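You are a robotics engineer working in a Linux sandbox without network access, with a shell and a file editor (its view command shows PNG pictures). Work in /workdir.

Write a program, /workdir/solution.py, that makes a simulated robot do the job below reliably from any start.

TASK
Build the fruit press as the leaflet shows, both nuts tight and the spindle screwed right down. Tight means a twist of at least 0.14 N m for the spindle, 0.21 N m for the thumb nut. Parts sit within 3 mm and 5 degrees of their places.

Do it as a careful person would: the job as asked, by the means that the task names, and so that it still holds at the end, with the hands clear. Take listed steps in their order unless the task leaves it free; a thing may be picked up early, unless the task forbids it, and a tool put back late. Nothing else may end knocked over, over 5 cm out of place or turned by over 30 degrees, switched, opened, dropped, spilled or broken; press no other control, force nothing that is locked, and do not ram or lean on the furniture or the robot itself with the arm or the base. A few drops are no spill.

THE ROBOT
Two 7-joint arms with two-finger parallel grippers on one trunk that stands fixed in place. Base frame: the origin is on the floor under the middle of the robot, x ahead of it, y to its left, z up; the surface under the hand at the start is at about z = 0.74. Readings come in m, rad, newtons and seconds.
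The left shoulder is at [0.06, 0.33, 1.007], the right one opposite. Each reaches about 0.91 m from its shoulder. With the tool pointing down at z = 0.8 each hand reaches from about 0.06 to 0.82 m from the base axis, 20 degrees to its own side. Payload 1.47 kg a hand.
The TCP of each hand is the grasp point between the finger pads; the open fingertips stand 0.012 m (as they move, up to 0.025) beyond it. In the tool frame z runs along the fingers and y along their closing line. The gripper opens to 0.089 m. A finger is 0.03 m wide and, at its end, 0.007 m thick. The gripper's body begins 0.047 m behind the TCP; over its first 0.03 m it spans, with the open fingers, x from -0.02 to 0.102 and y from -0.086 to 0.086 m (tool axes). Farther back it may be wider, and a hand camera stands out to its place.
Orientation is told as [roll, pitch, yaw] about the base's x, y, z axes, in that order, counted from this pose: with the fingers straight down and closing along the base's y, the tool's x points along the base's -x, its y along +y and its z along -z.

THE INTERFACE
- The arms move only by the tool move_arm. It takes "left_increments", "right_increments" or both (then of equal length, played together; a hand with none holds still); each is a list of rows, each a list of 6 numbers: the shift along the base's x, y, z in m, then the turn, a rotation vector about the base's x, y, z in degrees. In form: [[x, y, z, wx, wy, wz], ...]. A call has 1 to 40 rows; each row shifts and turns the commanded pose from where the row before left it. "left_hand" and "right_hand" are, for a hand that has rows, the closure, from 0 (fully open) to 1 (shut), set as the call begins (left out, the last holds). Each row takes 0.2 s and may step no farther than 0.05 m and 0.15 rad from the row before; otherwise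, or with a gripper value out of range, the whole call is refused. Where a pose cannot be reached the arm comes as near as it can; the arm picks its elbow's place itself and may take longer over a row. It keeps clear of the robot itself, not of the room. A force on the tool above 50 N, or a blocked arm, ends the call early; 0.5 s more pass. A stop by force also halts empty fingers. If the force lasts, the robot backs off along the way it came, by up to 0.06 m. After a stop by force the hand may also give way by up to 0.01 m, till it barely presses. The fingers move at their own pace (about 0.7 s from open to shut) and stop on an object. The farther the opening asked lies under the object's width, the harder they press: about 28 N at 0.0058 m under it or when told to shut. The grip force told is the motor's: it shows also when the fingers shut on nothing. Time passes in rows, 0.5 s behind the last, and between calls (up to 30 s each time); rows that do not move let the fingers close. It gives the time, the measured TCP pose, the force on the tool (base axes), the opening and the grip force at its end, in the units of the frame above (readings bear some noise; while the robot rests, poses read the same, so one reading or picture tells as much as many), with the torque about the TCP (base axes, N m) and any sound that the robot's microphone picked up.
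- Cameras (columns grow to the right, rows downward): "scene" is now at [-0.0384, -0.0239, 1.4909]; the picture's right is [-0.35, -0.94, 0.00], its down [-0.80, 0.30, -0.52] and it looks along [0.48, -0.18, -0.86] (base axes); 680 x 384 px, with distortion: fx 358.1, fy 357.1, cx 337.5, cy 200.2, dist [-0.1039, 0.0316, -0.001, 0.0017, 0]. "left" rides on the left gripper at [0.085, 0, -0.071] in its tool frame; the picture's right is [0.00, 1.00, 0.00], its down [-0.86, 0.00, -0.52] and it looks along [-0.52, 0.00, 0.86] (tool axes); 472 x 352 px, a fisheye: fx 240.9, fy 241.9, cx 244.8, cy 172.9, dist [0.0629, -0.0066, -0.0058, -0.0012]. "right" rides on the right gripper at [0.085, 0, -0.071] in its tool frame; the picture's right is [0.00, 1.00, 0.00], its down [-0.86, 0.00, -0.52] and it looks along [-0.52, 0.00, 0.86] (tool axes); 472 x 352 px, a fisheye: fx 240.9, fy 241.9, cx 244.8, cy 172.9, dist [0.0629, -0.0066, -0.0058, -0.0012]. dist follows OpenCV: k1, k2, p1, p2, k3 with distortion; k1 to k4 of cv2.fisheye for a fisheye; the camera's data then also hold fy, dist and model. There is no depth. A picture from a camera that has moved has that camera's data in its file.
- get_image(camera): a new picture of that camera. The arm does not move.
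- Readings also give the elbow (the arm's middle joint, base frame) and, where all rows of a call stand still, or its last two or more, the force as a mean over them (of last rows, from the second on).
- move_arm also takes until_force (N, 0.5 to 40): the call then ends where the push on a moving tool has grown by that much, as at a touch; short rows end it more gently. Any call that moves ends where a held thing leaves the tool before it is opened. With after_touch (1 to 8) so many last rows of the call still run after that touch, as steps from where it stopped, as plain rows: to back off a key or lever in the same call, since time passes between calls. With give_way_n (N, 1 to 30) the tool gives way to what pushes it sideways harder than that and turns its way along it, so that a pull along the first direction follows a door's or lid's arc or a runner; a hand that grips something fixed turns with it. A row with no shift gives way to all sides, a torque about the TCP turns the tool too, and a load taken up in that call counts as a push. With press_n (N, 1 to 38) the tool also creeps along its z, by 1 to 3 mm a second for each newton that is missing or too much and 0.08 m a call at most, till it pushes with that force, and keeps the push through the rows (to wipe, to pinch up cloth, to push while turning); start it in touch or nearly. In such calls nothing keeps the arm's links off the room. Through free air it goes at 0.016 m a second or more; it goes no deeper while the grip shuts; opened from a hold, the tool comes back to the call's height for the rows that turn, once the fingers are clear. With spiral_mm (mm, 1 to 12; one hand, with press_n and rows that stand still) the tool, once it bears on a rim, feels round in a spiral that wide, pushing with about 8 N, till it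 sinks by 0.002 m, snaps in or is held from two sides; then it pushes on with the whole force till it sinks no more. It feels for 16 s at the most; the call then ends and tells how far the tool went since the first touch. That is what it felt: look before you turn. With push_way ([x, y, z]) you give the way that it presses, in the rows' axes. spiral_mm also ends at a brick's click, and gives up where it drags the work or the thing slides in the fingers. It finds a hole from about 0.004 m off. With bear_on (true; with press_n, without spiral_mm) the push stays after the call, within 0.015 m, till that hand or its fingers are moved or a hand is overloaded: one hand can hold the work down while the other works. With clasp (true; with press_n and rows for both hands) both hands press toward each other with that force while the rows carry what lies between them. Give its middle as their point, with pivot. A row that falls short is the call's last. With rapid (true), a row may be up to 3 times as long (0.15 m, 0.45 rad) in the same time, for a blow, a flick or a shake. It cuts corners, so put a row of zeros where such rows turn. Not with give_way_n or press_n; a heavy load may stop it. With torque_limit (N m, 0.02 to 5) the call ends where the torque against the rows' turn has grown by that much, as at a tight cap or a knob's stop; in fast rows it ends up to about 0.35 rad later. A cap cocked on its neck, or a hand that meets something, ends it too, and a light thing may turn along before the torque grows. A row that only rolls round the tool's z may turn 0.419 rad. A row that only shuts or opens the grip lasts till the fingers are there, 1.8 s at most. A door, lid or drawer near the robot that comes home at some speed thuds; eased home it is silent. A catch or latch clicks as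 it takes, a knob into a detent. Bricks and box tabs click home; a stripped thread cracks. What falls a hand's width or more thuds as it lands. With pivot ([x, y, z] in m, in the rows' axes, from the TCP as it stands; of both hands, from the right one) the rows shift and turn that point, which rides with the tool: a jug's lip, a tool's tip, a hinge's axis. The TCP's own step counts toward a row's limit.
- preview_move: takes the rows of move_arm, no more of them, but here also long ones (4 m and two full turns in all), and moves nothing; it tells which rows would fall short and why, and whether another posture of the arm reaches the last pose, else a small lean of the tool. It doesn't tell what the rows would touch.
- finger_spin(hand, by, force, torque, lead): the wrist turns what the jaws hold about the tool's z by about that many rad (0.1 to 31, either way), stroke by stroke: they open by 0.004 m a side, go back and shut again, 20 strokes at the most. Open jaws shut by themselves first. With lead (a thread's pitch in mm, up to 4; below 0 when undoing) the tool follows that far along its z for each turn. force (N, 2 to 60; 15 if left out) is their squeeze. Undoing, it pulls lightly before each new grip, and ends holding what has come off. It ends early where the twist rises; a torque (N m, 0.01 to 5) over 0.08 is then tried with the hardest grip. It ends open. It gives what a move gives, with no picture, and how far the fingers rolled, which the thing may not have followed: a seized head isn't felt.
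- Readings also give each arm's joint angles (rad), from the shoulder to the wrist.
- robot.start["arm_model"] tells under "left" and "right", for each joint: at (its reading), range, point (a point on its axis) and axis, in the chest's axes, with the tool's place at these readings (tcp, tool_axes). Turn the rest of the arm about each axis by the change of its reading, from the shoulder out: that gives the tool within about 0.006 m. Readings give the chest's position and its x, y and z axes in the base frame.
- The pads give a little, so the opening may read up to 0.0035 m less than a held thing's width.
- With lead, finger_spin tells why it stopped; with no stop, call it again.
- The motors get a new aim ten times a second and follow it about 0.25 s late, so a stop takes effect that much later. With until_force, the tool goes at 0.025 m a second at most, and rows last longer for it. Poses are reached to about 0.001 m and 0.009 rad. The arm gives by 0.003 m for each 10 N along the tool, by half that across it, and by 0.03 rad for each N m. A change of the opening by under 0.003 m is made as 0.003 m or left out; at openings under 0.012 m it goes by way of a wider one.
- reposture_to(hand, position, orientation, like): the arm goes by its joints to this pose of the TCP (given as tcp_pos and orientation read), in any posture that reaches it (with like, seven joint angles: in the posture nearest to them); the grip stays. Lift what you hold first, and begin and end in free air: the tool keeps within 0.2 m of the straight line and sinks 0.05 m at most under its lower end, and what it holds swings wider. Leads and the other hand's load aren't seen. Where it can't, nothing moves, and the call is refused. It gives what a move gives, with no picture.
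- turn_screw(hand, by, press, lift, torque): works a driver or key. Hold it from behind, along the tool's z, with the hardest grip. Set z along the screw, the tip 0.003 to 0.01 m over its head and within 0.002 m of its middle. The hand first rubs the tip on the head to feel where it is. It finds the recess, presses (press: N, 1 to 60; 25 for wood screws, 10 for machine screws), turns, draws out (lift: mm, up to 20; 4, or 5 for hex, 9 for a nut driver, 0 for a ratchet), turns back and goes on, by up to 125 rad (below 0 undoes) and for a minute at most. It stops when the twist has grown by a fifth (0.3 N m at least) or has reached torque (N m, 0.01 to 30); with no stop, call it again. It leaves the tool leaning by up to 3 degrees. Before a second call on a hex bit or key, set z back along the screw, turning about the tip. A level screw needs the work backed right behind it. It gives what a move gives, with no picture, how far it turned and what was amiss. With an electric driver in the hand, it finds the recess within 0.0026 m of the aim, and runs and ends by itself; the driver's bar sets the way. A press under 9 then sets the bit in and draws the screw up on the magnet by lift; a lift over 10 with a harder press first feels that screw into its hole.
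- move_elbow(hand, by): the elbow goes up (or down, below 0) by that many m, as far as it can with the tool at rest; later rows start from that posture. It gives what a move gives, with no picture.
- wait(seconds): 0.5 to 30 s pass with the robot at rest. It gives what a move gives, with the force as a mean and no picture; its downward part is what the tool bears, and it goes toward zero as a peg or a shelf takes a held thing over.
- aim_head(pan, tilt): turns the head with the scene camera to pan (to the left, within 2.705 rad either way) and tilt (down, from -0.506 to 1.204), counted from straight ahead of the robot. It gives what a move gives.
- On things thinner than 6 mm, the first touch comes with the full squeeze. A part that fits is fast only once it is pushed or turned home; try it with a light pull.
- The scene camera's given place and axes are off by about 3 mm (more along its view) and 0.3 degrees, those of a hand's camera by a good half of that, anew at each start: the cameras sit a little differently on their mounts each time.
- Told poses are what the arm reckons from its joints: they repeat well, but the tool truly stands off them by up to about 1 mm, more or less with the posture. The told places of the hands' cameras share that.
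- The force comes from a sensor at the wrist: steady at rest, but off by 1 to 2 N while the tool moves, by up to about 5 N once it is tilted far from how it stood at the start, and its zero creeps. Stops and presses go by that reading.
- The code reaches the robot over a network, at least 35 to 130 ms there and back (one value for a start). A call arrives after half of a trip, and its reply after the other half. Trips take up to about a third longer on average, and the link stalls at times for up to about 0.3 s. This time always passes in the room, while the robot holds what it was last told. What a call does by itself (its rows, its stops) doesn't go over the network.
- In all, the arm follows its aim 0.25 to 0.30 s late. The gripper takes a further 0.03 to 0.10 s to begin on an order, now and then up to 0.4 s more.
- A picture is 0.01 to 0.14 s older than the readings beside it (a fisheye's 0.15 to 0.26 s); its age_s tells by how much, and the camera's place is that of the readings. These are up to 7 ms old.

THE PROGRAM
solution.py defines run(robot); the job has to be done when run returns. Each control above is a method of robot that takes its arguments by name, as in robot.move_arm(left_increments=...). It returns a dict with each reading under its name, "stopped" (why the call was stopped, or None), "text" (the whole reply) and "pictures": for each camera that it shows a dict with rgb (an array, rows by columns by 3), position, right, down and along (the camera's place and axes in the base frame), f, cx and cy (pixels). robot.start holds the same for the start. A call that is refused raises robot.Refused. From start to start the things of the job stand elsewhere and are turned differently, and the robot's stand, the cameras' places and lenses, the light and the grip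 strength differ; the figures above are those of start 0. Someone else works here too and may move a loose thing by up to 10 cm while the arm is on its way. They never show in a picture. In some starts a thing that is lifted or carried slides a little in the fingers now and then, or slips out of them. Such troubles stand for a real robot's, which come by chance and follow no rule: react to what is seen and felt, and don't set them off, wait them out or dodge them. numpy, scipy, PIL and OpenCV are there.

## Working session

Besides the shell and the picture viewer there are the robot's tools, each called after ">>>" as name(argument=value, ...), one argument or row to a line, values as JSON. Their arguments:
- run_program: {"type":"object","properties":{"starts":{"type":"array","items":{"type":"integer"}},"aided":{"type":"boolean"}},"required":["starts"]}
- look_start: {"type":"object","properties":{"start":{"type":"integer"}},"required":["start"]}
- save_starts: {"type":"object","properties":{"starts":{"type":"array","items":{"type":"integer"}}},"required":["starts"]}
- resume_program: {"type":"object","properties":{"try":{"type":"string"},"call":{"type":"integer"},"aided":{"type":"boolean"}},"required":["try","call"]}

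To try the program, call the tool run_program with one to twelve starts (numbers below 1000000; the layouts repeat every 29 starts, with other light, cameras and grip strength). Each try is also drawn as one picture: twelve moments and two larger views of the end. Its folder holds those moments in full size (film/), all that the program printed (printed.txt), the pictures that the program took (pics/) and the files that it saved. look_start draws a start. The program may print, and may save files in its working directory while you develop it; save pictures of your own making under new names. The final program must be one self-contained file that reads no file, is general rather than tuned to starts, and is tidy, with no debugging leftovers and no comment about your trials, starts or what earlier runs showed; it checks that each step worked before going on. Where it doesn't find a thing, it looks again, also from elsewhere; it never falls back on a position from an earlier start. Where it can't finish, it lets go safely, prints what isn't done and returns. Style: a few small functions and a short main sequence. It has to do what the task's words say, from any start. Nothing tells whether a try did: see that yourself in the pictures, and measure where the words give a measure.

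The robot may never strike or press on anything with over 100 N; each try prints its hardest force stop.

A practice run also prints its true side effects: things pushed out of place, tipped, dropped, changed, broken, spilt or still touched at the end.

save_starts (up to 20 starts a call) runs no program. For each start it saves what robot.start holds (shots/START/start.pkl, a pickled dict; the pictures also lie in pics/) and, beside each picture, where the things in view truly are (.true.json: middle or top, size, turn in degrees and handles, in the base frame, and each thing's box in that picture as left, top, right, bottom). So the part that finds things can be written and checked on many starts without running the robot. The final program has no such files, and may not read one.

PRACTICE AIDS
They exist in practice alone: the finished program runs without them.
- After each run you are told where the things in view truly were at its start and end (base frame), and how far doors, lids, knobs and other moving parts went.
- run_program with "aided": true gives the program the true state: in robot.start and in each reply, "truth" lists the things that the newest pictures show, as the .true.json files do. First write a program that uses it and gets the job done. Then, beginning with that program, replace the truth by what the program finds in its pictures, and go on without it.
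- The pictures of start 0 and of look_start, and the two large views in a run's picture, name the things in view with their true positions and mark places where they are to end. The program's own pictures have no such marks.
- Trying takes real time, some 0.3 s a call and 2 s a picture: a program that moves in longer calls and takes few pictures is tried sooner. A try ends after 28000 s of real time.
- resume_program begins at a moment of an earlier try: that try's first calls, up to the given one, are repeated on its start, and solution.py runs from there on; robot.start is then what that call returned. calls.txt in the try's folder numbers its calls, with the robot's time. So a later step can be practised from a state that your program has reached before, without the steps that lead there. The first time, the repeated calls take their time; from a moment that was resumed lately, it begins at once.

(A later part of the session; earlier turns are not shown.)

```bash
cd /workdir; cat src/vision.py src/search.py src/look.py src/main.py
```

```text
# ---------------------------------------------------------------- pictures

def table_grid(low, high, step):
    xs, ys = np.meshgrid(np.arange(low[0], high[0], step), np.arange(low[1], high[1], step), indexing="ij")
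    return np.stack([xs, ys, 0 * xs + TABLE_Z], -1)


class View:
    """A picture with its camera. `blockers` are the (shape, pose) pairs that ride in front of it."""

    def __init__(self, picture, mount, blockers):
        self.lens, self.mount, self.blockers, self.tool = picture, mount, blockers, blockers[0][1]
        self.told = frame(picture["position"])
        axes = np.array([picture[name] for name in ("right", "down", "along")]).T
        self.told[:3, :3] = Rotation.from_matrix(axes).as_matrix()
        self.image = cv2.GaussianBlur(picture["rgb"].astype(np.float32), (0, 0), 0.6)
        self.images = [self.image]
        red, green, blue = np.moveaxis(np.log(self.image + 6), -1, 0)
        self.tones = np.stack([red - green, blue - green, green], -1)
        pixels = self.project(table_grid((0.25, -0.75), (0.85, 0.4), 0.01))
        self.tones -= np.median(self.sample(pixels, self.tones)[self.sample(pixels, self.clear()) > 0.5], 0)

    @property
    def pose(self):
        return self.told @ self.mount

    def project(self, points, camera=None):
        x, y, z = np.moveaxis(apply(inverse(self.pose if camera is None else camera), points), -1, 0)
        radius = np.hypot(x, y) + 1e-9
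        angle = np.minimum(np.arctan2(radius, z), 1.3)
        scale = angle * np.polyval([*self.lens["dist"][::-1], 1], angle ** 2) / radius
        return np.stack([self.lens["cx"] + self.lens["f"] * x * scale, self.lens["cy"] + self.lens["fy"] * y * scale], -1)

    def inside(self, pixels, margin=6):
        return np.all((pixels > margin) & (pixels < np.subtract(self.image.shape[1::-1], margin)), -1)

    def sample(self, pixels, image):
        return cv2.remap(image, pixels.astype(np.float32), None, cv2.INTER_LINEAR, borderMode=cv2.BORDER_CONSTANT)

    def clear(self, others=()):
        """A mask of the pixels that show neither the hand nor one of the other bodies."""
        mask = np.pad(np.ones(np.subtract(self.image.shape[:2], 8), np.float32), 4)
        for shape, pose in [*self.blockers, *others]:
            for solid in [solid for solid in shape.solids if solid.distance(apply(inverse(pose), [self.pose[:3, 3]])) > 0.03]:
                pixels = self.project(apply(pose, solid.edges(np.ones(3), 5 * MM)[0]))
                if not solid.hole and self.inside(pixels).any():
                    cv2.fillConvexPoly(mask, cv2.convexHull(np.int32(pixels[self.inside(pixels, -40)] + 0.5)), 0)
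        return cv2.erode(mask, np.ones((3, 3)))

    def outline(self, shape, pose, others, step):
        """The edge points of a shape that this picture should show, in the shape's own frame."""
        eye = self.pose[:3, 3]
        points, ways = shape.edges(apply(inverse(pose), eye), step)
        keep = self.inside(self.project(apply(pose, points)))
        keep[keep] = ~hidden(eye, apply(pose, points[keep]), [(shape, pose), *self.blockers, *others])
        return points[keep], ways[keep]

    def nearest_edges(self, pixels, normals, reach):
        """For each pixel, how far along its normal an edge lies in all images, and how clear it is."""
        offsets = np.arange(-reach - 1, reach + 1.1, 0.5)
        line = pixels[:, None] + offsets[:, None] * normals[:, None]
        along = normals[:, None, ::-1] * (1, -1)
        profile = np.mean([[self.sample(line + side * along, image) for image in self.images] for side in (-1.2, 0, 1.2)], 0)
        slopes = np.linalg.norm(profile[:, :, 2:] - profile[:, :, :-2], axis=-1) / (profile.mean((2, 3))[..., None] + 30)
        slope = 1 / np.mean(1 / (slopes + 1e-4), 0)
        before, here, after = slope[:, :-2], slope[:, 1:-1], slope[:, 2:]
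        peaks = np.where((here >= before) & (here > after), here, 0)
        best = np.argmax(np.sqrt(peaks) * np.exp(-(offsets[2:-2] / reach) ** 2), axis=1)
        before, here, after, peak = (a[np.arange(len(best)), best] for a in (before, here, after, peaks))
        between = np.clip(0.25 * (before - after) / np.minimum(before - 2 * here + after, -1e-6), -0.25, 0.25)
        return offsets[2:-2][best] + between, np.clip((peak - 0.02) / 0.06, 0, 1)


def adjust(views, shape, model, spread, others, start, reaches):
    """Find the values for which model(view, values), a pose and a camera, lays a shape's edges on
    those in the pictures. Returns them and how well the edges that fix them show, from 0 to 1."""
    values, step = np.array(start, float), np.linalg.norm(shape.high - shape.low) / 70
    outlines = [(view, *view.outline(shape, model(view, values)[0], others, step)) for view in views]
    outlines = [outline for outline in outlines if len(outline[1]) > 5]
    if not outlines:
        return values, 0.0

    def pixels_of(view, points, change=0):
        pose, camera = model(view, values + change)
        return view.project(apply(pose, points), camera)

    for reach in reaches:
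        rows = []
        for view, points, ways in outlines:
            pixels = pixels_of(view, points)
            normals = (pixels_of(view, points + ways * step) - pixels)[:, ::-1] * (1, -1)
            spacing = np.linalg.norm(normals, axis=1, keepdims=True) + 1e-9
            normals /= spacing
            slopes = [((pixels_of(view, points, change / 100) - pixels) * normals).sum(1) * 100 for change in np.diag(spread)]
            rows.append(np.column_stack([*view.nearest_edges(pixels, normals, reach), np.minimum(spacing, 2), *slopes]))
        gaps, clarity, share, slopes = np.split(np.vstack(rows), [1, 2, 3], axis=1)
        change, so_far, prior = np.zeros((len(spread), 1)), (values / np.maximum(spread, 1e-9))[:, None], np.eye(len(spread))
        for _ in range(6):
            weighted = slopes * share * clarity / (1 + ((gaps - slopes @ change) / (0.3 * reach)) ** 2)
            change = np.linalg.solve(weighted.T @ slopes + prior, weighted.T @ gaps - so_far)
        values = values + change[:, 0] * spread
    leverage = (share * slopes @ np.linalg.inv(slopes.T @ (share * slopes) + prior) * slopes).sum(1, keepdims=True)
    return values, float(np.average(clarity * np.exp(-(gaps - slopes @ change) ** 2), weights=leverage))


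def nudged(pose, values, pivot):
    """A pose shifted (mm) and turned (degrees) in the axes of a pivot."""
    return pivot @ frame(values[:3] * MM, values[3:6]) @ inverse(pivot) @ pose


def fit(views, shape, pose, others, spread, pivot=np.eye(4), starts=((0,) * 6,), reaches=(4, 3, 2, 1.5, 1.5)):
    """The pose near the given one that matches the pictures best, and how well it does. `spread` tells how
    far it may be off along and about the axes of the pivot, a frame within the shape."""
    pivot = pose @ pivot
    tries = [adjust(views, shape, lambda view, v: (nudged(pose, v, pivot), view.pose), spread, others, start, reaches)
             for start in starts]
    values, match = max(tries, key=lambda found: found[1] + 0.06 * (found is tries[0]))
    return nudged(pose, values, pivot), match


def top_view(views, masks, grid, colour):
    """Likeness to a colour and the edges' doubled direction on a level grid, over all views."""
    (low, high), likeness, edges, total = np.reshape(colour, (-1, 1, 1, 3, 2)).transpose(4, 0, 1, 2, 3), 0, 0, 0.02
    for view, mask in zip(views, masks):
        pixels, way = view.project(grid), view.pose[:3, 3] - grid
        weight = view.sample(pixels, mask) * (0.1 * way[..., 2] / np.linalg.norm(way, axis=-1) ** 3) ** 1.5
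        tones = view.sample(pixels, view.tones)
        down, across = np.gradient(tones * (1.5, 1.5, 1), axis=(0, 1))
        square = ((down + 1j * across) ** 2).sum(-1)
        likeness += weight * np.clip(np.minimum(tones - low, high - tones) / (0.06, 0.08, 0.2) + 0.5, 0, 1).prod(-1).max(0)
        edges += weight * square / (np.abs(square) + 0.05 ** 2)
        total += weight
    return likeness / total, edges / total


def stencils(shape, rest, step):
    """For each level of a shape seen from above: its height, where its colour and its edges lie."""
    sky = np.array([0, 0, 99.0])
    points, ways = shape.edges(apply(inverse(rest), sky), step / 2)
    points, ways = apply(rest, points), ways @ rest[:3, :3].T
    lifted = apply(inverse(rest), points[:, None] + np.outer(np.arange(3, 40, 3) * MM, (0, 0, 1)))
    top = (np.abs(ways[:, 2]) < 0.7) & (shape.distance(lifted)[:, 0] > 0.15 * MM) & (shape.distance(lifted).min(1) > 0)
    points, ways = points[top], ways[top]
    span = int(np.hypot(*points[:, :2].T).max() / step) + 6
    patch = table_grid((-span * step,) * 2, ((span + 0.5) * step,) * 2, step) * (1, 1, 0)
    levels, found = np.round(points[:, 2] / (7 * MM)), []
    for level in [level for level in set(levels) if np.mean(levels == level) > 0.05]:
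        here, height = levels == level, points[levels == level, 2].mean()
        below, above = (shape.distance(apply(inverse(rest), patch + (0, 0, height + z))) for z in (-MM, 12 * MM))
        edges = np.zeros(below.shape, complex)
        np.add.at(edges, tuple((points[here, :2] / step + span).round().astype(int).T), -(ways[here] @ (1, -1j, 0)) ** 2)
        inner, outer = (below < 0) & (above > 0), (below > 3 * MM) & (below < 9 * MM)
        found.append((height, here.mean() * (inner / max(1, inner.sum()) - outer / outer.sum()), edges / len(points)))
    return found


def search(views, shape, colour, rest, yaws, low, high, others=(), count=3, step=2 * MM):
    """The poses on the table where a shape's colour and edges show best, with their scores."""
    grid, masks = table_grid(low, high, step), [view.clear(others) for view in views]
    scores = np.zeros((len(yaws), *grid.shape[:2]), np.float32)
    for height, paint, rim in stencils(shape, rest, step):
        likeness, edges = top_view(views, masks, grid + (0, 0, height), colour)
        for score, yaw in zip(scores, yaws):
            turn = cv2.getRotationMatrix2D((len(rim) // 2,) * 2, float(yaw), 1)
            turned = rim * np.exp(-2j * np.radians(yaw))
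            for layer, kernel in ((likeness, paint / 2), (edges.real, turned.real), (edges.imag, -turned.imag)):
                kernel = cv2.warpAffine(np.float32(kernel), turn, kernel.shape)
                score += cv2.filter2D(np.float32(layer), -1, kernel, borderType=cv2.BORDER_CONSTANT)
    best, turn, found = scores.max(0), scores.argmax(0), []
    for _ in range(count):
        at = np.unravel_index(best.argmax(), best.shape)
        found.append((float(best[at]), frame(grid[at], (0, 0, yaws[turn[at]])) @ rest))
        best[np.linalg.norm(grid - grid[at], axis=-1) < 0.02] = -1
    return found


def leaflet_foot(views, low, high, step=4 * MM):
    """The middle of the edge that the leaflet stands on, facing away from the robot."""
    grid = table_grid(low, high, step)
    paper = top_view(views, [view.clear() for view in views], grid, PAPER)[0] > 0.5
    blobs = cv2.findContours(np.uint8(paper), cv2.RETR_EXTERNAL, cv2.CHAIN_APPROX_NONE)[0]
    corners = cv2.approxPolyDP(cv2.convexHull(max(blobs, key=cv2.contourArea)), 3, True)[:, 0]
    corners = grid[corners[:, 1], corners[:, 0]]
    sides = [(a, b) for a, b in zip(corners, np.roll(corners, 1, 0)) if abs(a[1] - b[1]) > 0.15]
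    a, b = sorted(min(sides, key=lambda side: side[0][0] + side[1][0]), key=lambda corner: corner[1])
    return frame((a + b) / 2, (0, 0, bearing_of(b - a) - 90))


# ---------------------------------------------------------------- looking about

STATIONS = (0.36, 45), (0.60, 42), (0.56, 8), (0.56, -26), (0.34, -38), (0.30, 2)


def rise(bench, hand, load=None, height=0.0):
    """The poses that take a hand straight up, above everything and to a height."""
    foot = hand.pose
    heights = np.linspace(0, max(bench.sky(foot, load)[2, 3], height) - foot[2, 3], 5)[1:]
    return [shifted(foot, z=z) for z in heights if z > MM]


def travel(bench, hand, pose, load=None, opening=None):
    """Up, across above everything, and down to a pose."""
    if hand is not bench.busy:
        park(bench)
    height = max(bench.sky(end, load)[2, 3] for end in (hand.pose, pose))
    if not load and (hand is not bench.busy or hand.contorted()):
        height += 0.05
        hand.move(*rise(bench, hand, height=height))
        hand.reposture(hand.within_reach(shifted(pose, z=height - pose[2, 3])))
    bench.busy = hand
    down = [hand.within_reach(shifted(pose, z=z)) for z in np.linspace(height - pose[2, 3], 0, 9 if load else 4)]
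    hand.move(*rise(bench, hand, load, height), *down, pace=1 if load else 1.5, opening=opening)


def park(bench):
    hand = bench.busy
    with contextlib.suppress(Trouble):
        hand.move(*rise(bench, hand, height=bench.sky(hand.pose)[2, 3] + 0.05))
    hand.reposture(aimed((0.24, hand.sign * 0.63, 1.1), hand.sign * 60))


def look_at(bench, hand, target, turn=0, lean=-18, close=False):
    """A view of a point from above everything or from close by, turned and leaning as far as the arm allows."""
    for low, share in itertools.product((close, False), (1, 0.7, 0.4, 0)):
        tool = aimed((0, 0, 0), bearing_of(target - hand.shoulder) + share * turn, share * lean)
        sight, camera = apply(tool, (-0.31, 0, 0.95)), apply(tool, (0.085, 0, -0.071))
        height = target[2] + 0.09 if low else bench.sky(tool)[2, 3] + 0.01
        pose = hand.within_reach(frame(target - camera + sight * (height + camera[2] - target[2]) / sight[2]) @ tool)
        if strain(hand, pose) < np.inf and bench.room(hand, pose, FULL_OPENING) > 15 * MM:
            travel(bench, hand, pose, opening=FULL_OPENING)
            break
    return hand.look()


def look_around(bench, hand, target, close=False):
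    return [look_at(bench, hand, target, turn, lean, close) for turn, lean in ((0, -25), (-80, 0), (80, 0))]


def sweep(bench, turn=0):
    hand, views = bench.right, []
    for radius, heading in STATIONS:
        pose = aimed(hand.shoulder * (1, 1, 0) + around(radius, heading, 1.07), heading + turn, -18)
        travel(bench, hand, pose, opening=FULL_OPENING)
        views.append(hand.look())
    return views


def calibrate(bench, hand):
    """Learn how the hand's camera truly sits, and where the base stands as this arm reckons it."""
    base = bench.base
    views = [look_at(bench, hand, apply(base.pose, (0, 0, 0.05)), turn, lean)
             for turn, lean in ((0, -18), (-85, -10), (-85, -35), (0, 10), (85, -35), (85, -10))]
    pose = shifted(base.pose, z=TABLE_Z - base.pose[2, 3])
    for _ in range(2):
        mount, guess = views[0].mount, pose
        values, match = adjust(views, BASE, lambda view, v: (nudged(guess, v, guess), view.told @ nudged(mount, v[6:], np.eye(4))),
                               (5, 5, 0.7, 0, 0, 2, 2, 2, 3, 0.3, 0.3, 0.3), bench.bodies(base), np.zeros(12), (6, 4, 3, 2, 1.5, 1.5))
        pose, hand.mount = nudged(guess, values, guess), nudged(mount, values[6:], np.eye(4))
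        for view in views:
            view.mount = hand.mount
    log("calibrated", hand.side, match, hand.mount[:3, 3] / MM, turn_of(hand.mount), pose[:3, 3], turn_of(pose))
    hand.base = pose


def refit(bench, thing, views, pose, spread):
    """Fit a resting thing from a guess of its pose, with a spread along and about the robot's axes."""
    shape, others = bench.looks(thing)
    pose, match = fit(views, shape, pose, others, spread, inverse(pose) @ frame((pose @ thing.middle)[:3, 3]), reaches=(6, 4, 3, 2, 1.5, 1.5))
    sunk = max(TABLE_Z - apply(pose, shape.points)[:, 2].min(), min(-gap(shape, pose, others), 2.5 * MM), 0) if spread[2] else 0
    return shifted(pose, z=sunk), match


def sightings(bench, thing, views, near=None):
    """Where a thing seems to be, near a point or anywhere, as (score, pose) pairs, the likeliest first."""
    (shape, others), found = bench.looks(thing), []
    area = bench.area if near is None else np.clip(near[:2] + np.c_[[-1, 1]] * (0.12 + 1.7 * shape.radius), *bench.area)
    kin = [body for body in others if body[0] is shape]
    masked = kin if shape is STAVE else [body for body in others if body[0] is not HOLDER]
    for rest in thing.rests:
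        round_, extent = thing.period < 90 and abs(rest[2, 2]) > 0.999, np.abs(apply(rest, shape.points)[:, :2]).max()
        yaws = [0] if round_ else np.arange(0, thing.period if rest is UPRIGHT else 360, np.degrees(5 * MM / extent))
        spread = (3, 3, 0, 0, 0, 3 * (not round_)) if rest is UPRIGHT or round_ else (3, 3, 4, 5, 5, 5) if shape is STAVE else (3, 3, 2, 3, 3, 3)
        for score, guess in search(views, shape, thing.colour, rest, yaws, *area, masked, count=2):
            pose, match = refit(bench, thing, views, guess, spread)
            found.append((min(score, 1) + match - (gap(shape, pose, kin) < -3.5 * MM), pose, score, match))
    found.sort(key=lambda sighting: -sighting[0])
    log("found", thing.name, *(f"{s:.2f}+{m:.2f} {(p @ thing.middle)[:3, 3] * 1000} t{180 - tilt_of(p):.0f}" for _, p, s, m in found[:2]))
    return [sighting[:2] for sighting in found]


def survey(bench):
    views = sweep(bench)
    bench.leaflet.pose = leaflet_foot(views, (0.45, -0.92), (1.3, 0.5))
    bench.base.pose = sightings(bench, bench.base, views)[0][1]
    calibrate(bench, bench.right)
    bench.base.pose = bench.right.base
    for view in views:
        view.mount = bench.right.mount
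    for thing in bench.things[2:]:
        if thing not in bench.staves:
            bench.put(thing, sightings(bench, thing, views)[0][1])
    save(bench, "survey")


def socket_down(bench, pose):
    """The block's pose, or that with its ends swapped: whichever lays its socket where the pictures show one."""
    hand, poses, views = bench.right, (pose, pose @ flipped(BLOCK)), []
    for end in poses:
        turn = wrapped(bearing_of(-end[:3, 2]) - bearing_of(end[:3, 3] - hand.shoulder))
        views += [look_at(bench, hand, end[:3, 3], turn * (tilt_of(end) > 45), 20)] if tilt_of(end) < 135 else []
    matches = [fit(views, SOCKET, end, [(BLOCK, end), *bench.bodies(bench.block)], (1.5, 1.5, 2, 0, 0, 0))[1] for end in poses]
    log("socket", *matches)
    return poses[np.argmax([match or 0.4 for match in matches])]


def locate(bench, thing, near):
    """Find a thing, first near a point and then anywhere on the table."""

    def hints():
        yield near
        for turn in (0, 70):
            yield from ((pose @ thing.middle)[:3, 3] for _, pose in sightings(bench, thing, sweep(bench, turn))[:3])

    hand, enough = bench.right, 1.35 if thing.shape in (STAVE, NUT) else 1
    for hint in hints():
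        views = [look_at(bench, hand, hint)]
        score, pose = sightings(bench, thing, views, hint)[0]
        if bench.mishaps or score < 1.3 or tilt_of(pose) < 179.9 or np.linalg.norm((pose[:3, 3] - hint)[:2]) > 0.03:
            hint = (pose @ thing.middle)[:3, 3] if score > enough else hint
            views += look_around(bench, hand, hint, close=thing.shape is NUT and score > enough)
            score, pose = sightings(bench, thing, views, hint)[0]
        if score > enough:
            return bench.put(thing, socket_down(bench, pose) if thing is bench.block and len(views) > 1 else pose)
    raise Trouble(f"the {thing.name} is nowhere to be seen")


def run(robot):
    bench = Bench(robot)
    steps = {
        "finding the parts": lambda: survey(bench),
        "plate": lambda: mount(bench, bench.plate, on_base(bench, 34, 16)),
        "block": lambda: mount(bench, bench.block, on_base(bench, 48, 28)),
        "staves": lambda: mount_staves(bench),
        "black hoop": lambda: mount(bench, bench.black_hoop, on_base(bench, 50, 94)),
        "red hoop": lambda: mount(bench, bench.red_hoop, on_base(bench, 126, 18)),
        "crossbar": lambda: mount(bench, bench.bar, on_base(bench, 184, 30, yaws=[90])),
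        "first thumb nut": lambda: mount_nut(bench, bench.nuts[0], -1),
        "second thumb nut": lambda: mount_nut(bench, bench.nuts[1], 1),
        "spindle": lambda: mount_spindle(bench),
    }
    for number, (name, step) in enumerate(steps.items()):
        try:
            step()
        except Trouble as trouble:
            print(f"Stopped at the step '{name}': {trouble}. Not done: {', '.join(list(steps)[number:])}.")
            break
    park(bench)
```

```bash
cd /workdir; cat dev/hooks.py dev/build.sh dev/tail.py dev/m_rec.py dev/ed.py; ls runs | tail -20
```

```text
import pickle, sys, time, traceback, os
np.set_printoptions(precision=2, suppress=True, linewidth=200)
DEV = dict(n=0, views=0, clock=0, fits=[])
def print(*a, flush=False):
    with open('log.txt', 'a') as f: f.write(' '.join(map(str, a)) + '\n')
def log(*a):
    def f(x):
        if isinstance(x, (float, np.floating)): return '%.2f' % x
        if isinstance(x, np.ndarray) and x.size == 3 and 0.5 < abs(x[2]) < 1.3 and 0.1 < x[0] < 1.2 and abs(x[2]-0.9)<0.3 and abs(x[1])<1 and a[0] in ('found','calibrated'): return str((x*1000).round(1))
        return str(x)
    print('%4d %5.0fs' % (DEV['n'], DEV['clock']), *map(f, a), flush=True)
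def desc(p):
    g=p.grip.pose; tip=apply(g,(0,0,finger_reach(p.grip.width)))*1000
    lean=np.degrees(np.arcsin(-g[2,0]))
    return '%s x%.0f z%.0f lean%.0f c%.1f tw%.0f/%.0f st%.2f'%(p.hand.side[0],tip[0],tip[2]-15*abs(g[2,0]),lean,p.grip.cost,p.hand.wrist(p.pick)[1],p.hand.wrist(p.goal@g)[1],p.hand.wrist(p.pick)[0])
_call = Hand.call
def call(self, control, **k):
    DEV['n'] += 1
    r = _call(self, control, **k)
    DEV['clock'] = r.get('clock', DEV['clock'])
    with open('trace.txt', 'a') as f:
        s = self.side
        kk = {a: (len(b) if a.endswith('increments') else b) for a, b in k.items() if a not in ('like',)}
        f.write(f"{DEV['n']} {DEV['clock']:.1f} {control} {kk} -> {r.get(s+'_tcp_pos')} O{r.get(s+'_orientation')} F{r.get(s+'_contact_force')} M{r.get(s+'_moment')} w{r.get(s+'_grip_width')} q{r.get(s+'_joint angles')} {r.get('stopped') or ''} {[(a,b) for a,b in r.items() if not a.startswith(('left_','right_','chest','head','clock','text','pictures','stopped','truth'))]}\n")
    return r
Hand.call = call
_look = Hand.look
def look(self):
    v = _look(self); v.n = DEV['n']; v.tool = self.pose
    os.makedirs('v', exist_ok=True)
    pickle.dump(dict(pic=v.lens, mount=v.mount, tool=self.pose, width=float(self.read('grip_width')), truth=self.latest.get('truth')), open(f'v/{v.n}.pkl', 'wb'))
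    return v
Hand.look = look
SHAPES = {id(v): k for k, v in list(globals().items()) if isinstance(v, Shape)}
_fit = fit
def fit(views, shape, pose, others=(), *a, **k):
    out = _fit(views, shape, pose, others, *a, **k)
    with open('fits.pkl', 'ab') as f:
        pickle.dump(dict(views=[v.n for v in views], mount=views[0].mount, nimg=len(views[0].images), shape=SHAPES.get(id(shape),'RACK'), guess=pose, pose=out[0], match=out[1], a=a, k=k,
                         others=[(SHAPES.get(id(s)), p) for s, p in others if id(s) in SHAPES]), f)
    return out
def save(bench, tag, **extra):
    pickle.dump(dict(poses=[t.pose for t in bench.things], mounts=[h.mount for h in bench.hands], busy=bench.busy.side, n=DEV['n'], **extra), open(f'state_{tag}.pkl', 'wb'))
    log('SAVED', tag)
def restore(bench, path):
    s = pickle.load(open('/workdir/runs/' + path, 'rb'))
    for t, p in zip(bench.things, s['poses']): t.pose = p
    for h, m in zip(bench.hands, s['mounts']): h.mount = m
    bench.busy = getattr(bench, s['busy']); DEV['n'] = s['n']
    return s
def extras(r): return [l for l in r['text'].split('\n') if not l.startswith(('left_','chest','head','clock','right_el','right_joint a','right_tcp','right_ori','right_mean','right_grip','right_cont','right joints'))]


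def true_gap(hand, thing, pose, here):
    mid = (hand.pose @ inverse(here) @ pose @ thing.middle)[:3, 3]
    t = [t for t in hand.latest.get('truth') or [] if thing.name.split()[-1] in t['name']]
    if not t: return ''
    t = min(t, key=lambda t: np.linalg.norm(t['centre'] - mid))
    return 'TRUE %s tilt %s/%.1f' % (pose[:3, :3].T @ (t['centre'] - mid) * 1000, t.get('tilt'), 180 - tilt_of(pose))
cd /workdir; cat src/geometry.py src/parts.py src/vision.py src/search.py src/hand.py src/plan.py src/look.py src/steps.py dev/hooks.py ${1:-src/main.py} dev/tail.py > solution.py; python -c "import ast;ast.parse(open('solution.py').read())"


_run = run
def run(robot):
    try: _run(robot)
    except BaseException as e:
        print(traceback.format_exc()); sys.stdout.write('CRASH %r\n' % e)

def attempt(tag, f):
    log('=====', tag)
    try: f()
    except Trouble as t: print('FAILED', tag, t)

def to_table(bench, thing, rest, k=0):
    stops = [Seat(bench.table, [frame(spot, (0, 0, yaw)) @ rest for yaw in range(0, 360, 45)], 0) for spot in bench.free_spots(thing, rest)]
    install(bench, [thing], stops[k])

def refind(bench, thing):
    bench.mishaps = [None]
    was = (thing.pose @ thing.middle)[:3, 3]
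    find_again(bench, thing, was)
    log('moved', ((thing.pose @ thing.middle)[:3, 3] - was) / MM, 'tilt', 180 - tilt_of(thing.pose))
    bench.mishaps = []

def run(robot):
    bench = Bench(robot)
    survey(bench)
    nut = bench.nuts[0]
    attempt('nut over', lambda: (locate(bench, nut, nut.pose[:3, 3]), to_table(bench, nut, FALLEN_NUT[0], 1), refind(bench, nut)))
    attempt('nut drag', lambda: (drag(bench, nut), refind(bench, nut)))
    attempt('nut back', lambda: (to_table(bench, nut, UPRIGHT, 1), refind(bench, nut)))
    locate(bench, bench.rack, bench.rack.pose[:3, 3])
    for k, angle in ((0, 180), (1, 90)):
        stave = bench.staves[(2, 9)[k]]
        attempt('lay', lambda: (to_table(bench, stave, FALLEN_STAVE[k]), refind(bench, stave)))
        attempt('drag', lambda: (drag(bench, stave), refind(bench, stave)))
        attempt('stand', lambda: install(bench, [stave], on_base(bench, 34, 16, around(55, angle)[:2], [angle + 90])))
    if bench.spindle.fallen:
        attempt('spindle drag', lambda: (locate(bench, bench.spindle, bench.spindle.pose[:3, 3]), drag(bench, bench.spindle), refind(bench, bench.spindle)))
    park(bench)
def sub(p,a,b):
    p='/workdir/src/'+p if '/' not in p else p
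    s=open(p).read(); assert s.count(a)==1,(p,a,s.count(a)); open(p,'w').write(s.replace(a,b))
def between(p,a,b,new):
    p='/workdir/src/'+p if '/' not in p else p
    s=open(p).read(); i=s.index(a); j=s.index(b,i) if b else len(s); open(p,'w').write(s[:i]+new+s[j:])
026_start27
026_start28
026_start3
026_start4
026_start7
026_start8
027_start1
027_start11
027_start12
027_start22
027_start24
027_start25
027_start26
027_start27
027_start28
027_start6
027_start8
027_start9
028_start24
028_start9
```

```bash
cd /workdir; cut -c1-210 runs/028_start24/log.txt | head -150
```

```text
  16    24s found base 0.76+0.67 [ 450.64 -118.81  847.  ] t0 0.40+0.32 [ 471.25 -119.87  847.  ] t0
  28    43s calibrated right 0.76 [-0.22 -0.69  0.73] [-0.17 -0.12  0.16] [ 463.7 -118.4  739.1] [ 0.    0.   -0.29]
  28    43s found rack 0.67+0.49 [565.1  110.92 748.5 ] t0 0.52+0.39 [578.94  78.66 748.5 ] t0
  28    43s found black hoop 0.96+0.58 [352.98 170.5  750.  ] t0 0.68+0.50 [ 578.74 -296.15  750.  ] t0
  28    43s found red hoop 1.14+0.64 [ 578.4  -296.05  750.  ] t0 0.42+0.26 [ 588.57 -310.45  750.  ] t0
  28    43s found crossbar 1.09+0.64 [ 326.98 -141.04  748.  ] t0 0.81+0.38 [ 322.61 -122.2   748.  ] t0
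  28    43s found block 1.32+0.59 [ 441.37 -339.63  805.  ] t0 0.37+0.26 [ 257.81 -712.59  769.01] t96
  28    43s found plate 0.92+0.60 [ 623.09 -452.42  761.  ] t0 0.47+0.27 [ 353.05 -347.    761.  ] t0
  28    43s found holder 1.25+0.67 [ 354.56 -342.43  755.  ] t0 0.47+0.41 [ 354.82 -356.82  755.  ] t0
  28    43s found thumb nut 1.28+0.74 [ 295.05 -468.97  749.  ] t0 1.24+0.71 [ 302.76 -415.66  749.  ] t0
  28    43s found thumb nut 1.24+0.71 [ 302.76 -415.66  749.  ] t0 1.01+0.42 [ 297.37 -415.74  749.  ] t180
  28    43s found spindle 0.65+0.65 [ 390.13 -462.83  751.22] t86 0.64+0.66 [ 389.97 -462.97  751.75] t88
  28    43s SAVED survey
  28    43s ===== nut over
  30    77s found thumb nut 1.40+0.79 [ 295.16 -470.16  749.  ] t0 0.97+0.59 [ 294.66 -468.09  752.99] t54
thumb nut: there is no way to grip it
  33    88s dragged right [-30.   -51.96   0.  ] 26.20 [-0.4  0.  -0.1] None
  36    92s found thumb nut 1.40+0.77 [ 270.19 -482.99  749.  ] t0 0.98+0.56 [ 264.57 -483.01  753.2 ] t45
  44   106s found thumb nut 1.37+0.68 [ 270.33 -483.83  749.  ] t0 0.88+0.37 [ 269.   -480.9   752.66] t49
thumb nut: there is no way to grip it
  47   121s dragged right [-30.   -51.96   0.  ] 26.62 [1.5 4.9 8.6] None
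  50   125s found thumb nut 1.41+0.77 [ 255.87 -480.26  749.  ] t0 0.96+0.58 [ 251.02 -476.82  753.09] t45
  58   139s found thumb nut 1.43+0.82 [ 255.76 -480.65  749.  ] t0 0.89+0.43 [ 254.31 -478.88  752.65] t50
thumb nut: there is no way to grip it
  61   153s dragged right [-30.   -51.96   0.  ] 27.02 [-0.6 -0.1  0.1] None
  64   157s found thumb nut 0.30+0.86 [ 303.02 -417.32  749.  ] t0 0.65+0.49 [ 338.68 -381.12  756.67] t89
  70   167s found thumb nut 0.35+0.84 [ 302.82 -417.39  749.  ] t0 0.38+0.59 [ 354.08 -340.06  749.  ] t180
  84   188s found thumb nut 0.41+0.41 [857.79 311.41 754.51] t90 0.40+0.40 [ 371.36 -381.42  757.41] t89
  86   200s found thumb nut 0.15+0.18 [820.53 257.17 753.04] t49 0.23+0.07 [755.5  177.32 754.01] t90
  92   210s found thumb nut 0.53+0.55 [871.47 379.21 754.25] t92 0.47+0.52 [876.75 254.15 752.67] t49
  94   216s found thumb nut 0.43+0.92 [ 374.27 -363.69  756.58] t88 0.27+0.93 [ 302.72 -415.98  749.  ] t0
 100   226s found thumb nut 0.29+0.88 [ 302.59 -416.28  749.  ] t0 0.43+0.72 [ 374.05 -363.81  759.02] t86
 102   232s found thumb nut 0.43+0.90 [ 374.78 -365.91  756.52] t90 0.27+0.91 [ 302.23 -415.95  749.  ] t0
 108   242s found thumb nut 0.30+0.85 [ 302.32 -416.14  749.  ] t0 0.42+0.51 [ 370.01 -370.49  754.03] t86
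 120   260s found thumb nut 0.47+0.56 [858.03 312.26 754.85] t90 0.40+0.55 [858.82 363.93 753.09] t50
 122   271s found thumb nut 0.17+0.22 [819.07 261.35 753.26] t50 0.24+0.10 [817.94 261.34 754.2 ] t89
 128   281s found thumb nut 0.56+0.54 [870.64 378.85 754.16] t91 0.48+0.47 [870.35 252.64 752.65] t49
 132   288s found thumb nut 0.10+0.38 [839.68 269.05 749.  ] t0 0.24+0.09 [813.63 264.46 754.  ] t90
 138   298s found thumb nut 0.44+0.54 [848.23 337.53 752.68] t46 0.49+0.49 [868.12 381.49 754.76] t89
 140   304s found thumb nut 0.22+0.15 [826.86 116.45 754.  ] t90 0.17+0.17 [830.43 114.89 753.42] t49
 146   314s found thumb nut 0.43+0.67 [877.62 391.51 754.5 ] t49 0.56+0.49 [871.86 378.53 754.06] t91
thumb nut: it is lost
 148   320s found thumb nut 0.20+0.35 [561.4   -9.72 749.  ] t0 0.22+0.29 [359.02 -89.8  749.  ] t0
 154   330s found thumb nut 0.32+0.59 [ 470.67 -227.37  758.16] t88 0.23+0.65 [ 470.61 -220.53  757.71] t49
 168   353s found thumb nut 0.40+0.46 [856.62 312.02 754.66] t90 0.28+0.56 [860.94 258.63 752.65] t50
 170   365s found thumb nut 0.22+0.12 [820.79 239.57 754.  ] t90 0.16+0.17 [818.04 264.1  753.25] t50
 176   375s found thumb nut 0.57+0.58 [871.04 379.03 754.03] t90 0.46+0.47 [874.26 255.81 752.67] t48
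 178   380s found thumb nut 0.24+0.14 [826.66 120.51 754.  ] t90 0.17+0.17 [830.34 120.66 753.35] t50
 184   390s found thumb nut 0.54+0.50 [871.64 259.62 752.67] t46 0.57+0.46 [873.28 377.92 754.06] t91
 186   397s found thumb nut 0.44+0.90 [ 374.06 -363.8   756.59] t87 0.27+0.94 [ 302.44 -416.38  749.  ] t0
 192   407s found thumb nut 0.30+0.84 [ 302.51 -416.34  749.  ] t0 0.43+0.70 [ 374.06 -363.77  759.08] t86
 204   425s found thumb nut 0.40+0.60 [858.97 362.45 753.33] t50 0.47+0.49 [857.57 312.06 754.59] t91
 206   435s found thumb nut 0.15+0.21 [850.04 228.08 753.04] t50 0.21+0.14 [849.49 234.97 754.68] t89
 212   445s found thumb nut 0.54+0.49 [868.31 381.7  754.69] t89 0.44+0.49 [872.73 250.24 752.66] t49
 214   451s found thumb nut 0.23+0.10 [816.36 262.52 754.1 ] t89 0.15+0.17 [816.   264.56 753.  ] t49
 220   461s found thumb nut 0.57+0.59 [872.29 379.3  754.26] t92 0.51+0.49 [868.46 258.11 752.64] t50
 222   466s found thumb nut 0.22+0.14 [826.85 138.48 754.  ] t90 0.16+0.17 [830.44 137.6  753.3 ] t49
 228   476s found thumb nut 0.55+0.51 [871.65 413.99 754.03] t90 0.49+0.47 [869.62 256.57 752.68] t48
thumb nut: it is lost
 230   482s found thumb nut 0.32+0.50 [499.09 -16.3  755.99] t88 0.31+0.36 [569.38 -15.95 756.73] t89
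 238   495s found thumb nut 0.24+0.62 [ 471.17 -220.73  756.16] t49 0.30+0.54 [ 456.36 -226.63  760.24] t92
 250   513s found thumb nut 0.26+0.72 [ 302.73 -415.31  749.  ] t0 0.40+0.34 [872.1  298.   755.42] t90
 252   524s found thumb nut 0.57+0.62 [ 354.13 -343.82  749.  ] t180 0.28+0.87 [ 302.43 -416.59  749.  ] t0
 258   534s found thumb nut 0.32+0.81 [ 302.44 -416.81  749.  ] t0 0.42+0.55 [ 333.82 -366.78  760.09] t84
 260   541s found thumb nut 0.23+0.15 [822.36 251.91 754.51] t90 0.16+0.18 [818.51 260.59 753.12] t49
 266   551s found thumb nut 0.58+0.53 [871.04 378.12 754.14] t91 0.47+0.47 [872.57 253.81 752.67] t48
 268   557s found thumb nut 0.45+0.91 [ 374.67 -365.15  756.52] t90 0.29+0.95 [ 302.08 -416.04  749.  ] t0
 274   567s found thumb nut 0.32+0.83 [ 302.73 -416.58  749.  ] t0 0.45+0.52 [ 372.42 -370.45  761.76] t95
 286   585s found thumb nut 0.46+0.52 [858.01 311.17 754.78] t91 0.47+0.51 [865.45 285.16 754.01] t89
 288   596s found thumb nut 0.21+0.17 [825.73 170.54 754.  ] t90 0.16+0.17 [820.18 254.36 752.97] t50
 294   607s found thumb nut 0.56+0.58 [871.93 379.42 754.14] t91 0.49+0.51 [871.5  255.9  752.66] t49
 296   612s found thumb nut 0.22+0.11 [755.35 196.83 754.14] t91 0.21+0.10 [821.74 253.5  754.3 ] t91
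 302   622s found thumb nut 0.59+0.49 [871.69 379.45 754.05] t90 0.57+0.44 [875.36 419.52 754.  ] t89
 304   628s found thumb nut 0.18+0.20 [817.9  259.65 753.15] t50 0.25+0.10 [815.07 257.1  754.01] t90
 310   637s found thumb nut 0.50+0.50 [867.7  381.41 754.98] t88 0.45+0.50 [871.07 256.2  752.66] t49
thumb nut: it is lost
FAILED nut over it is lost
 310   637s ===== nut drag
Traceback (most recent call last):
  File "solution.py", line 1501, in run
    try: _run(robot)
         ~~~~^^^^^^^
  File "solution.py", line 1486, in run
    attempt('nut drag', lambda: (drag(bench, nut), refind(bench, nut)))
    ~~~~~~~^^^^^^^^^^^^^^^^^^^^^^^^^^^^^^^^^^^^^^^^^^^^^^^^^^^^^^^^^^^^
  File "solution.py", line 1467, in attempt
    try: f()
         ~^^
  File "solution.py", line 1486, in <lambda>
    attempt('nut drag', lambda: (drag(bench, nut), refind(bench, nut)))
                                 ~~~~^^^^^^^^^^^^
  File "solution.py", line 1284, in drag
    top = apply(start, thing.shape.middle) * (1, 1, 0) + (0, 0, apply(start, thing.shape.points)[:, 2].max() - 2 * MM)
          ~~~~~^^^^^^^^^^^^^^^^^^^^^^^^^^^
  File "solution.py", line 42, in apply
    return np.asarray(points) @ pose[:3, :3].T + pose[:3, 3]
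                                ~~~~^^^^^^^^
TypeError: 'NoneType' object is not subscriptable
```

```bash
cd /workdir; cut -c1-190 runs/028_start9/log.txt | sed -n 14,150p
```

```text
  30    46s ===== nut over
  32    81s found thumb nut 1.41+0.84 [ 224.06 -463.35  749.  ] t0 0.98+0.71 [ 219.63 -460.21  753.49] t45
  32    81s PLAN thumb nut table [ 566.29 -111.24  762.  ] r x0 z3 lean30 c2.4 tw6/89 st0.28
  34    91s hover thumb nut 0.73 [ 0.8  -0.85  0.  ] [0. 0. 0.]
  37    96s gripped 0.57 29.60 [ 0.2 -0.5 -0.2]
  42   119s set down [-0.39 -0.17 -1.43] [-0.2 -0.4  0. ]
  45   121s sits thumb nut 0.31 [-0.01 -0.1  -0.2 ] [ 0.38 -0.   -0.12]
  51   133s sits thumb nut 0.34 [-0.04 -0.81 -0.28] [ 0.71 -0.   -0.02]
thumb nut: it is not as it was left
  59   146s lies at thumb nut 0.39 [ 2.13 -0.26 -1.97] [ 0.89  0.   -0.1 ]
  63   153s found thumb nut 0.89+0.62 [ 559.8  -129.78  754.17] t92 0.86+0.50 [ 559.55 -126.9   749.  ] t0
  69   165s found thumb nut 0.88+0.52 [ 556.84 -125.13  754.49] t77 0.83+0.46 [ 557.7  -122.68  752.68] t46
  69   165s PLAN thumb nut table [316.29  38.76 762.  ] r x0 z2 lean45 c4.0 tw-112/73 st0.59
  73   186s hover thumb nut 0.52 [1.34 0.59 1.15] [ 1.42  0.04 -0.89]
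  77   192s gripped 0.72 28.90 [-0.1  0.2  0.9]
  82   217s set down [-0.09  0.26 -4.36] [ 0.1  0.1 -1.1]
  85   219s sits thumb nut 0.54 [ 1.83  1.71 -3.56] [ 1.45  0.01 -0.63]
  85   219s PLAN thumb nut table [541.29 -45.24 758.  ] r x8 z-5 lean45 c5.0 tw30/117 st0.55
  89   227s hover thumb nut 0.30 [-1.64  0.94  1.48] [-0.98 -0.02 -1.94]
thumb nut: it is not where it was
  93   234s found thumb nut 0.85+0.60 [319.94  37.04 754.52] t91 0.88+0.55 [318.47  35.64 749.  ] t0
 101   249s found thumb nut 0.82+0.53 [320.49  37.34 754.31] t93 0.84+0.34 [318.36  35.15 749.  ] t0
 101   249s PLAN thumb nut table [ 566.29 -129.24  762.  ] l x0 z2 lean45 c4.0 tw144/-66 st0.50
 117   290s calibrated left 0.69 [ 0.51 -1.21 -0.72] [-0.09  0.11 -0.08] [ 416.3 -120.7  740.6] [0.  0.  0.2]
 121   300s hover thumb nut 0.47 [-0.72 -0.89 -0.02] [-0.1  -0.04  1.84]
 125   306s gripped 0.75 29.60 [-0.3  0.8  0.8]
 131   332s set down [-0.01 -0.58 -3.77] [ 0.6 -0.7 -1.5]
 134   334s sits thumb nut 0.55 [ 0.65 -1.03 -0.66] [-0.84  0.   -1.38]
 134   334s PLAN thumb nut table [541.29 -45.24 758.  ] r x8 z-5 lean45 c5.0 tw-86/117 st0.43
 142   351s hover thumb nut 0.33 [0.38 1.05 0.  ] [ 0.66  0.02 -3.32]
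thumb nut: it is not where it was
 144   356s found thumb nut 0.90+0.54 [ 563.46 -118.8   749.  ] t0 0.88+0.47 [ 567.76 -114.2   754.05] t86
 150   368s found thumb nut 0.86+0.59 [ 563.2  -114.89  754.  ] t90 0.94+0.37 [ 562.63 -118.31  749.  ] t0
 150   368s PLAN thumb nut table [316.29  38.76 762.  ] r x0 z2 lean45 c4.0 tw91/73 st0.42
 154   389s hover thumb nut 0.71 [ 0.4   0.84 -0.02] [-0.11  0.   -1.22]
 160   397s gripped 1.32 29.10 [0.1 0.1 0. ]
 165   417s set down [-0.39 -0.34 -3.96] [-0.3  0.1 -0.6]
 168   419s sits thumb nut 0.59 [ 0.43 -1.49 -3.36] [ 0.93  0.01 -0.43]
 168   419s PLAN thumb nut table [541.29 -45.24 758.  ] l x8 z-5 lean45 c5.0 tw97/-111 st0.22
 176   438s hover thumb nut 0.44 [-0.65 -1.83 -1.72] [-0.97  0.   -0.28]
 182   446s gripped 1.02 29.60 [ 0.1 -0.6 -0.3]
 188   473s set down [0.52 0.25 0.23] [ 1.1 -0.6 -0.5]
 191   475s sits thumb nut 0.30 [-0.55  0.26  6.61] [ 0.18 -0.18 -0.01]
 197   487s sits thumb nut 0.33 [-0.4   0.5   0.46] [-0.87  0.57  0.02]
thumb nut: it is not as it was left
 207   506s lies at thumb nut 0.70 [-3.16 -3.45 -0.46] [ 0.59 -1.83  0.03]
 207   506s PLAN thumb nut table [541.29 -45.24 758.  ] l x8 z-5 lean45 c5.0 tw-111/-111 st0.58
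 215   525s hover thumb nut 0.63 [-0.06 -0.02  1.51] [-1.    1.33 -0.06]
 218   530s gripped 0.51 29.60 [ 0.8 -0.2 -0.3]
 223   549s set down [0.12 0.35 1.23] [ 1.  -0.6 -0.1]
 226   551s sits thumb nut 0.54 [ 1.3  -0.34  4.61] [-0.63 -1.18  0.17]
 232   564s found thumb nut 1.43+0.75 [541.94 -46.33 749.  ] t0 1.20+0.67 [541.82 -46.33 749.  ] t180
 238   577s found thumb nut 1.18+0.57 [541.76 -45.76 749.  ] t180 1.21+0.44 [542.15 -45.33 749.  ] t0
 238   577s moved [ 0.47 -0.52  0.  ] tilt 180.00
 238   577s ===== nut drag
 241   589s dragged right [ 45.96 -38.57   0.  ] 22.05 [-3.2  0.9  7. ] None
 244   592s found thumb nut 1.21+0.72 [586.6  -81.15 749.  ] t180 1.39+0.71 [586.01 -80.89 749.  ] t0
 250   604s found thumb nut 1.18+0.55 [586.11 -81.35 749.  ] t180 1.22+0.51 [586.11 -80.26 749.  ] t0
 250   604s moved [ 44.35 -35.6    0.  ] tilt 180.00
 250   604s ===== nut back
 250   604s PLAN thumb nut table [ 566.29 -111.24  762.  ] r x8 z-5 lean45 c5.0 tw90/57 st0.46
 254   641s hover thumb nut 0.66 [-0.38 -0.18  0.25] [-0.93 -0.43 -0.01]
 260   649s gripped 1.17 29.60 [-0.1  0.3 -0.2]
 263   658s set down [  0.31  -0.13 192.54] [ 0.3  0.5 -0.4]
 266   661s sits thumb nut 0.00 [0. 0. 0.] [0. 0. 0.]
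 272   673s sits thumb nut 0.05 [ 4.49 -0.17  0.51] [ 0.   -0.02  0.11]
thumb nut: it is not as it was left
 278   684s lies at thumb nut 0.05 [ 4.42 -0.4   0.46] [ 0.   -0.02  0.08]
 282   692s found thumb nut 1.20+0.76 [580.74   7.79 749.  ] t180 1.34+0.76 [580.59   6.12 749.  ] t0
 288   703s found thumb nut 1.21+0.52 [580.55   6.9  749.  ] t180 1.07+0.41 [580.81   8.11 749.  ] t0
 288   703s PLAN thumb nut table [ 566.29 -111.24  762.  ] r x8 z-5 lean45 c5.0 tw94/57 st0.52
 292   740s hover thumb nut 0.66 [-0.73 -0.73  0.34] [-0.3  -1.4   0.07]
 295   745s gripped 0.64 29.90 [ 0.2  0.2 -0.4]
 300   767s set down [ 1.21  0.87 -3.36] [-0.1  0.2  0. ]
 303   769s sits thumb nut 0.33 [ 1.3   0.97 -0.17] [-0.69 -0.    0.3 ]
 309   781s sits thumb nut 0.39 [ 1.65 -1.17 -0.7 ] [-0.09  0.03 -0.13]
thumb nut: it is not as it was left
 315   793s lies at thumb nut 0.65 [ 1.12  0.72 -6.72] [ 0.15 -0.01 -0.58]
 315   793s PLAN thumb nut table [541.29 -45.24 740.  ] r x0 z3 lean30 c2.4 tw102/-41 st0.44
 321   806s hover thumb nut 0.69 [ 0.98 -0.64 -1.33] [-0.99  0.02 -1.03]
 326   812s gripped 0.73 29.60 [ 0.1  0.4 -0.3]
 331   836s set down [-0.02 -0.06  0.81] [ 0.2  0.  -0.3]
 334   838s sits thumb nut 0.81 [ 1.85 -0.48 -1.29] [ 0.32  0.11 -0.01]
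 336   842s found thumb nut 1.41+0.96 [543.3 -46.1 749. ] t0 0.98+0.70 [543.3  -44.43 752.75] t52
 342   854s found thumb nut 1.39+0.75 [543.21 -45.62 749.  ] t0 0.91+0.43 [541.7  -46.31 752.72] t50
 342   854s moved [ 1.92 -0.37  0.  ] tilt 0.00
 344   861s found rack 0.75+0.60 [495.2  137.98 748.5 ] t0 0.63+0.50 [485.09 105.57 748.5 ] t0
 344   861s ===== lay
 344   861s PLAN stave table [ 566.29 -120.24  740.  ] r x0 z87 lean0 c0.7 tw31/67 st0.54
 346   869s hover rack 0.57 [-0.11 -0.03  0.  ] [0.   0.   0.05]
 349   873s gripped 0.48 12.00 [-0.2  0.4  0.1]
 354   893s set down [ 0.31 -0.16  2.78] [-0.1  0.1  0.2]
 357   895s sits stave 0.68 [ 0.65 -1.81 -1.78] [-0.03 -0.16  0.06]
 357   895s PLAN stave table [ 566.29 -250.24  746.  ] r x-0 z80 lean-55 c6.5 tw-55/60 st0.30
 359   900s hover stave 0.73 [-0.96 -0.9   0.  ] [0.   0.   0.04]
 365   908s gripped 0.81 22.10 [-0.6  0.4 -0.3]
stave: stopped in row 6 (right hand): the held thing left the tool; the commanded pose is now the measured one
 368   912s found stave 1.24+0.79 [565.73 -56.76 753.09] t91 1.24+0.75 [564.93 -60.76 765.56] t89
 374   943s found stave 1.26+0.74 [565.83 -56.8  751.67] t90 0.99+0.72 [565.82 -56.94 751.71] t90
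 374   943s PLAN stave table [ 566.29 -120.24  740.  ] r x-1 z80 lean-45 c6.0 tw-86/87 st0.43
 378   977s hover stave 0.76 [-0.31 -0.6   0.02] [ 0.12  1.93 -0.1 ]
 384   984s gripped 1.12 12.00 [-0.3  0.3  0. ]
 387  1002s set down [-0.69 -0.23 68.17] [-0.1  0.5  0.1]
 390  1004s sits stave 0.30 [ 0.86 -1.3  -0.13] [0.39 0.36 0.32]
 396  1016s sits stave 0.20 [ 0.03 -0.94  3.94] [ 0.42 -1.56  0.37]
stave: it is not as it was left
 404  1030s lies at stave 0.21 [-0.83 -0.67  7.77] [ 0.89 -0.84  0.37]
 406  1035s found stave 1.17+0.73 [ 568.04 -187.25  753.2 ] t89 1.07+0.71 [ 568.16 -185.35  761.16] t84
 412  1064s found stave 1.21+0.65 [ 568.17 -186.93  751.21] t90 0.99+0.64 [ 568.17 -186.89  751.22] t90
 412  1064s PLAN stave table [ 566.29 -120.24  740.  ] l x1 z80 lean-55 c6.5 tw117/-77 st0.53
 420  1107s hover stave 0.59 [ 0.11 -1.69  0.04] [-0.27  0.67  0.69]
 425  1113s gripped 0.46 12.00 [ 0.3 -1.   0. ]
 430  1139s set down [ 0.21 -0.27 -0.98] [ 0.2 -1.3  0.5]
 433  1141s sits stave 0.57 [ 1.93 -0.81  1.47] [-0.04  0.05 -0.1 ]
 433  1141s PLAN stave table [ 566.29 -250.24  746.  ] l x-0 z80 lean-55 c6.5 tw72/117 st0.46
 435  1146s hover stave 0.64 [ 1.38 -1.18  0.  ] [0.   0.   0.01]
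 438  1150s gripped 0.36 22.10 [-1.2 -0.7  1.1]
stave: stopped in row 11 (left hand): the held thing left the tool; the commanded pose is now the measured one
 446  1169s found stave 1.21+0.78 [ 570.48 -142.44  754.8 ] t91 1.22+0.77 [ 571.03 -143.91  746.04] t90
 452  1198s found stave 1.04+0.74 [ 571.01 -143.8   746.67] t91 1.24+0.74 [ 571.03 -143.86  746.41] t90
 452  1198s PLAN stave table [ 527.4  -234.13  746.  ] r x-0 z70 lean-70 c7.4 tw73/26 st0.49
 456  1229s hover stave 0.67 [-0.46 -0.89 -1.01] [-0.63  0.29  0.11]
 459  1233s gripped 0.72 22.10 [-0.3  0.5  0.4]
 464  1254s set down [0.6  0.03 0.71] [0.  0.6 0.8]
 467  1257s sits stave 0.76 [ 2.08  0.46 -0.68] [-0.21  0.25 -0.33]
 469  1260s found stave 1.05+0.76 [ 568.46 -195.15  753.14] t86 1.25+0.73 [ 568.25 -195.02  753.61] t93
 475  1290s found stave 1.26+0.75 [ 568.57 -195.29  746.57] t90 0.87+0.75 [ 568.57 -195.3   746.6 ] t90
 475  1290s moved [ 2.28 -0.05  0.57] tilt 90.10
 475  1290s ===== drag
 478  1322s dragged right [10.42 59.09  0.  ] 20.91 [-0.5 -2.9  7.4] None
 481  1326s found stave 1.21+0.79 [ 580.04 -138.63  747.66] t89 1.25+0.76 [ 578.76 -140.84  754.75] t93
 487  1355s found stave 1.28+0.75 [ 579.9  -139.19  746.29] t90 0.82+0.74 [ 579.85 -139.25  746.5 ] t90
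 487  1355s moved [11.33 56.09 -0.28] tilt 90.25
 487  1355s ===== stand
 487  1355s PLAN stave table [ 277.4  -431.35  746.  ] r x-0 z40 lean-70 c7.4 tw22/-13 st0.57
 493  1393s hover stave 0.80 [ 0.78  0.45 -0.19] [-0.28 -0.51 -0.04]
 498  1399s gripped 0.62 22.10 [-0.4 -0.2  0.7]
```

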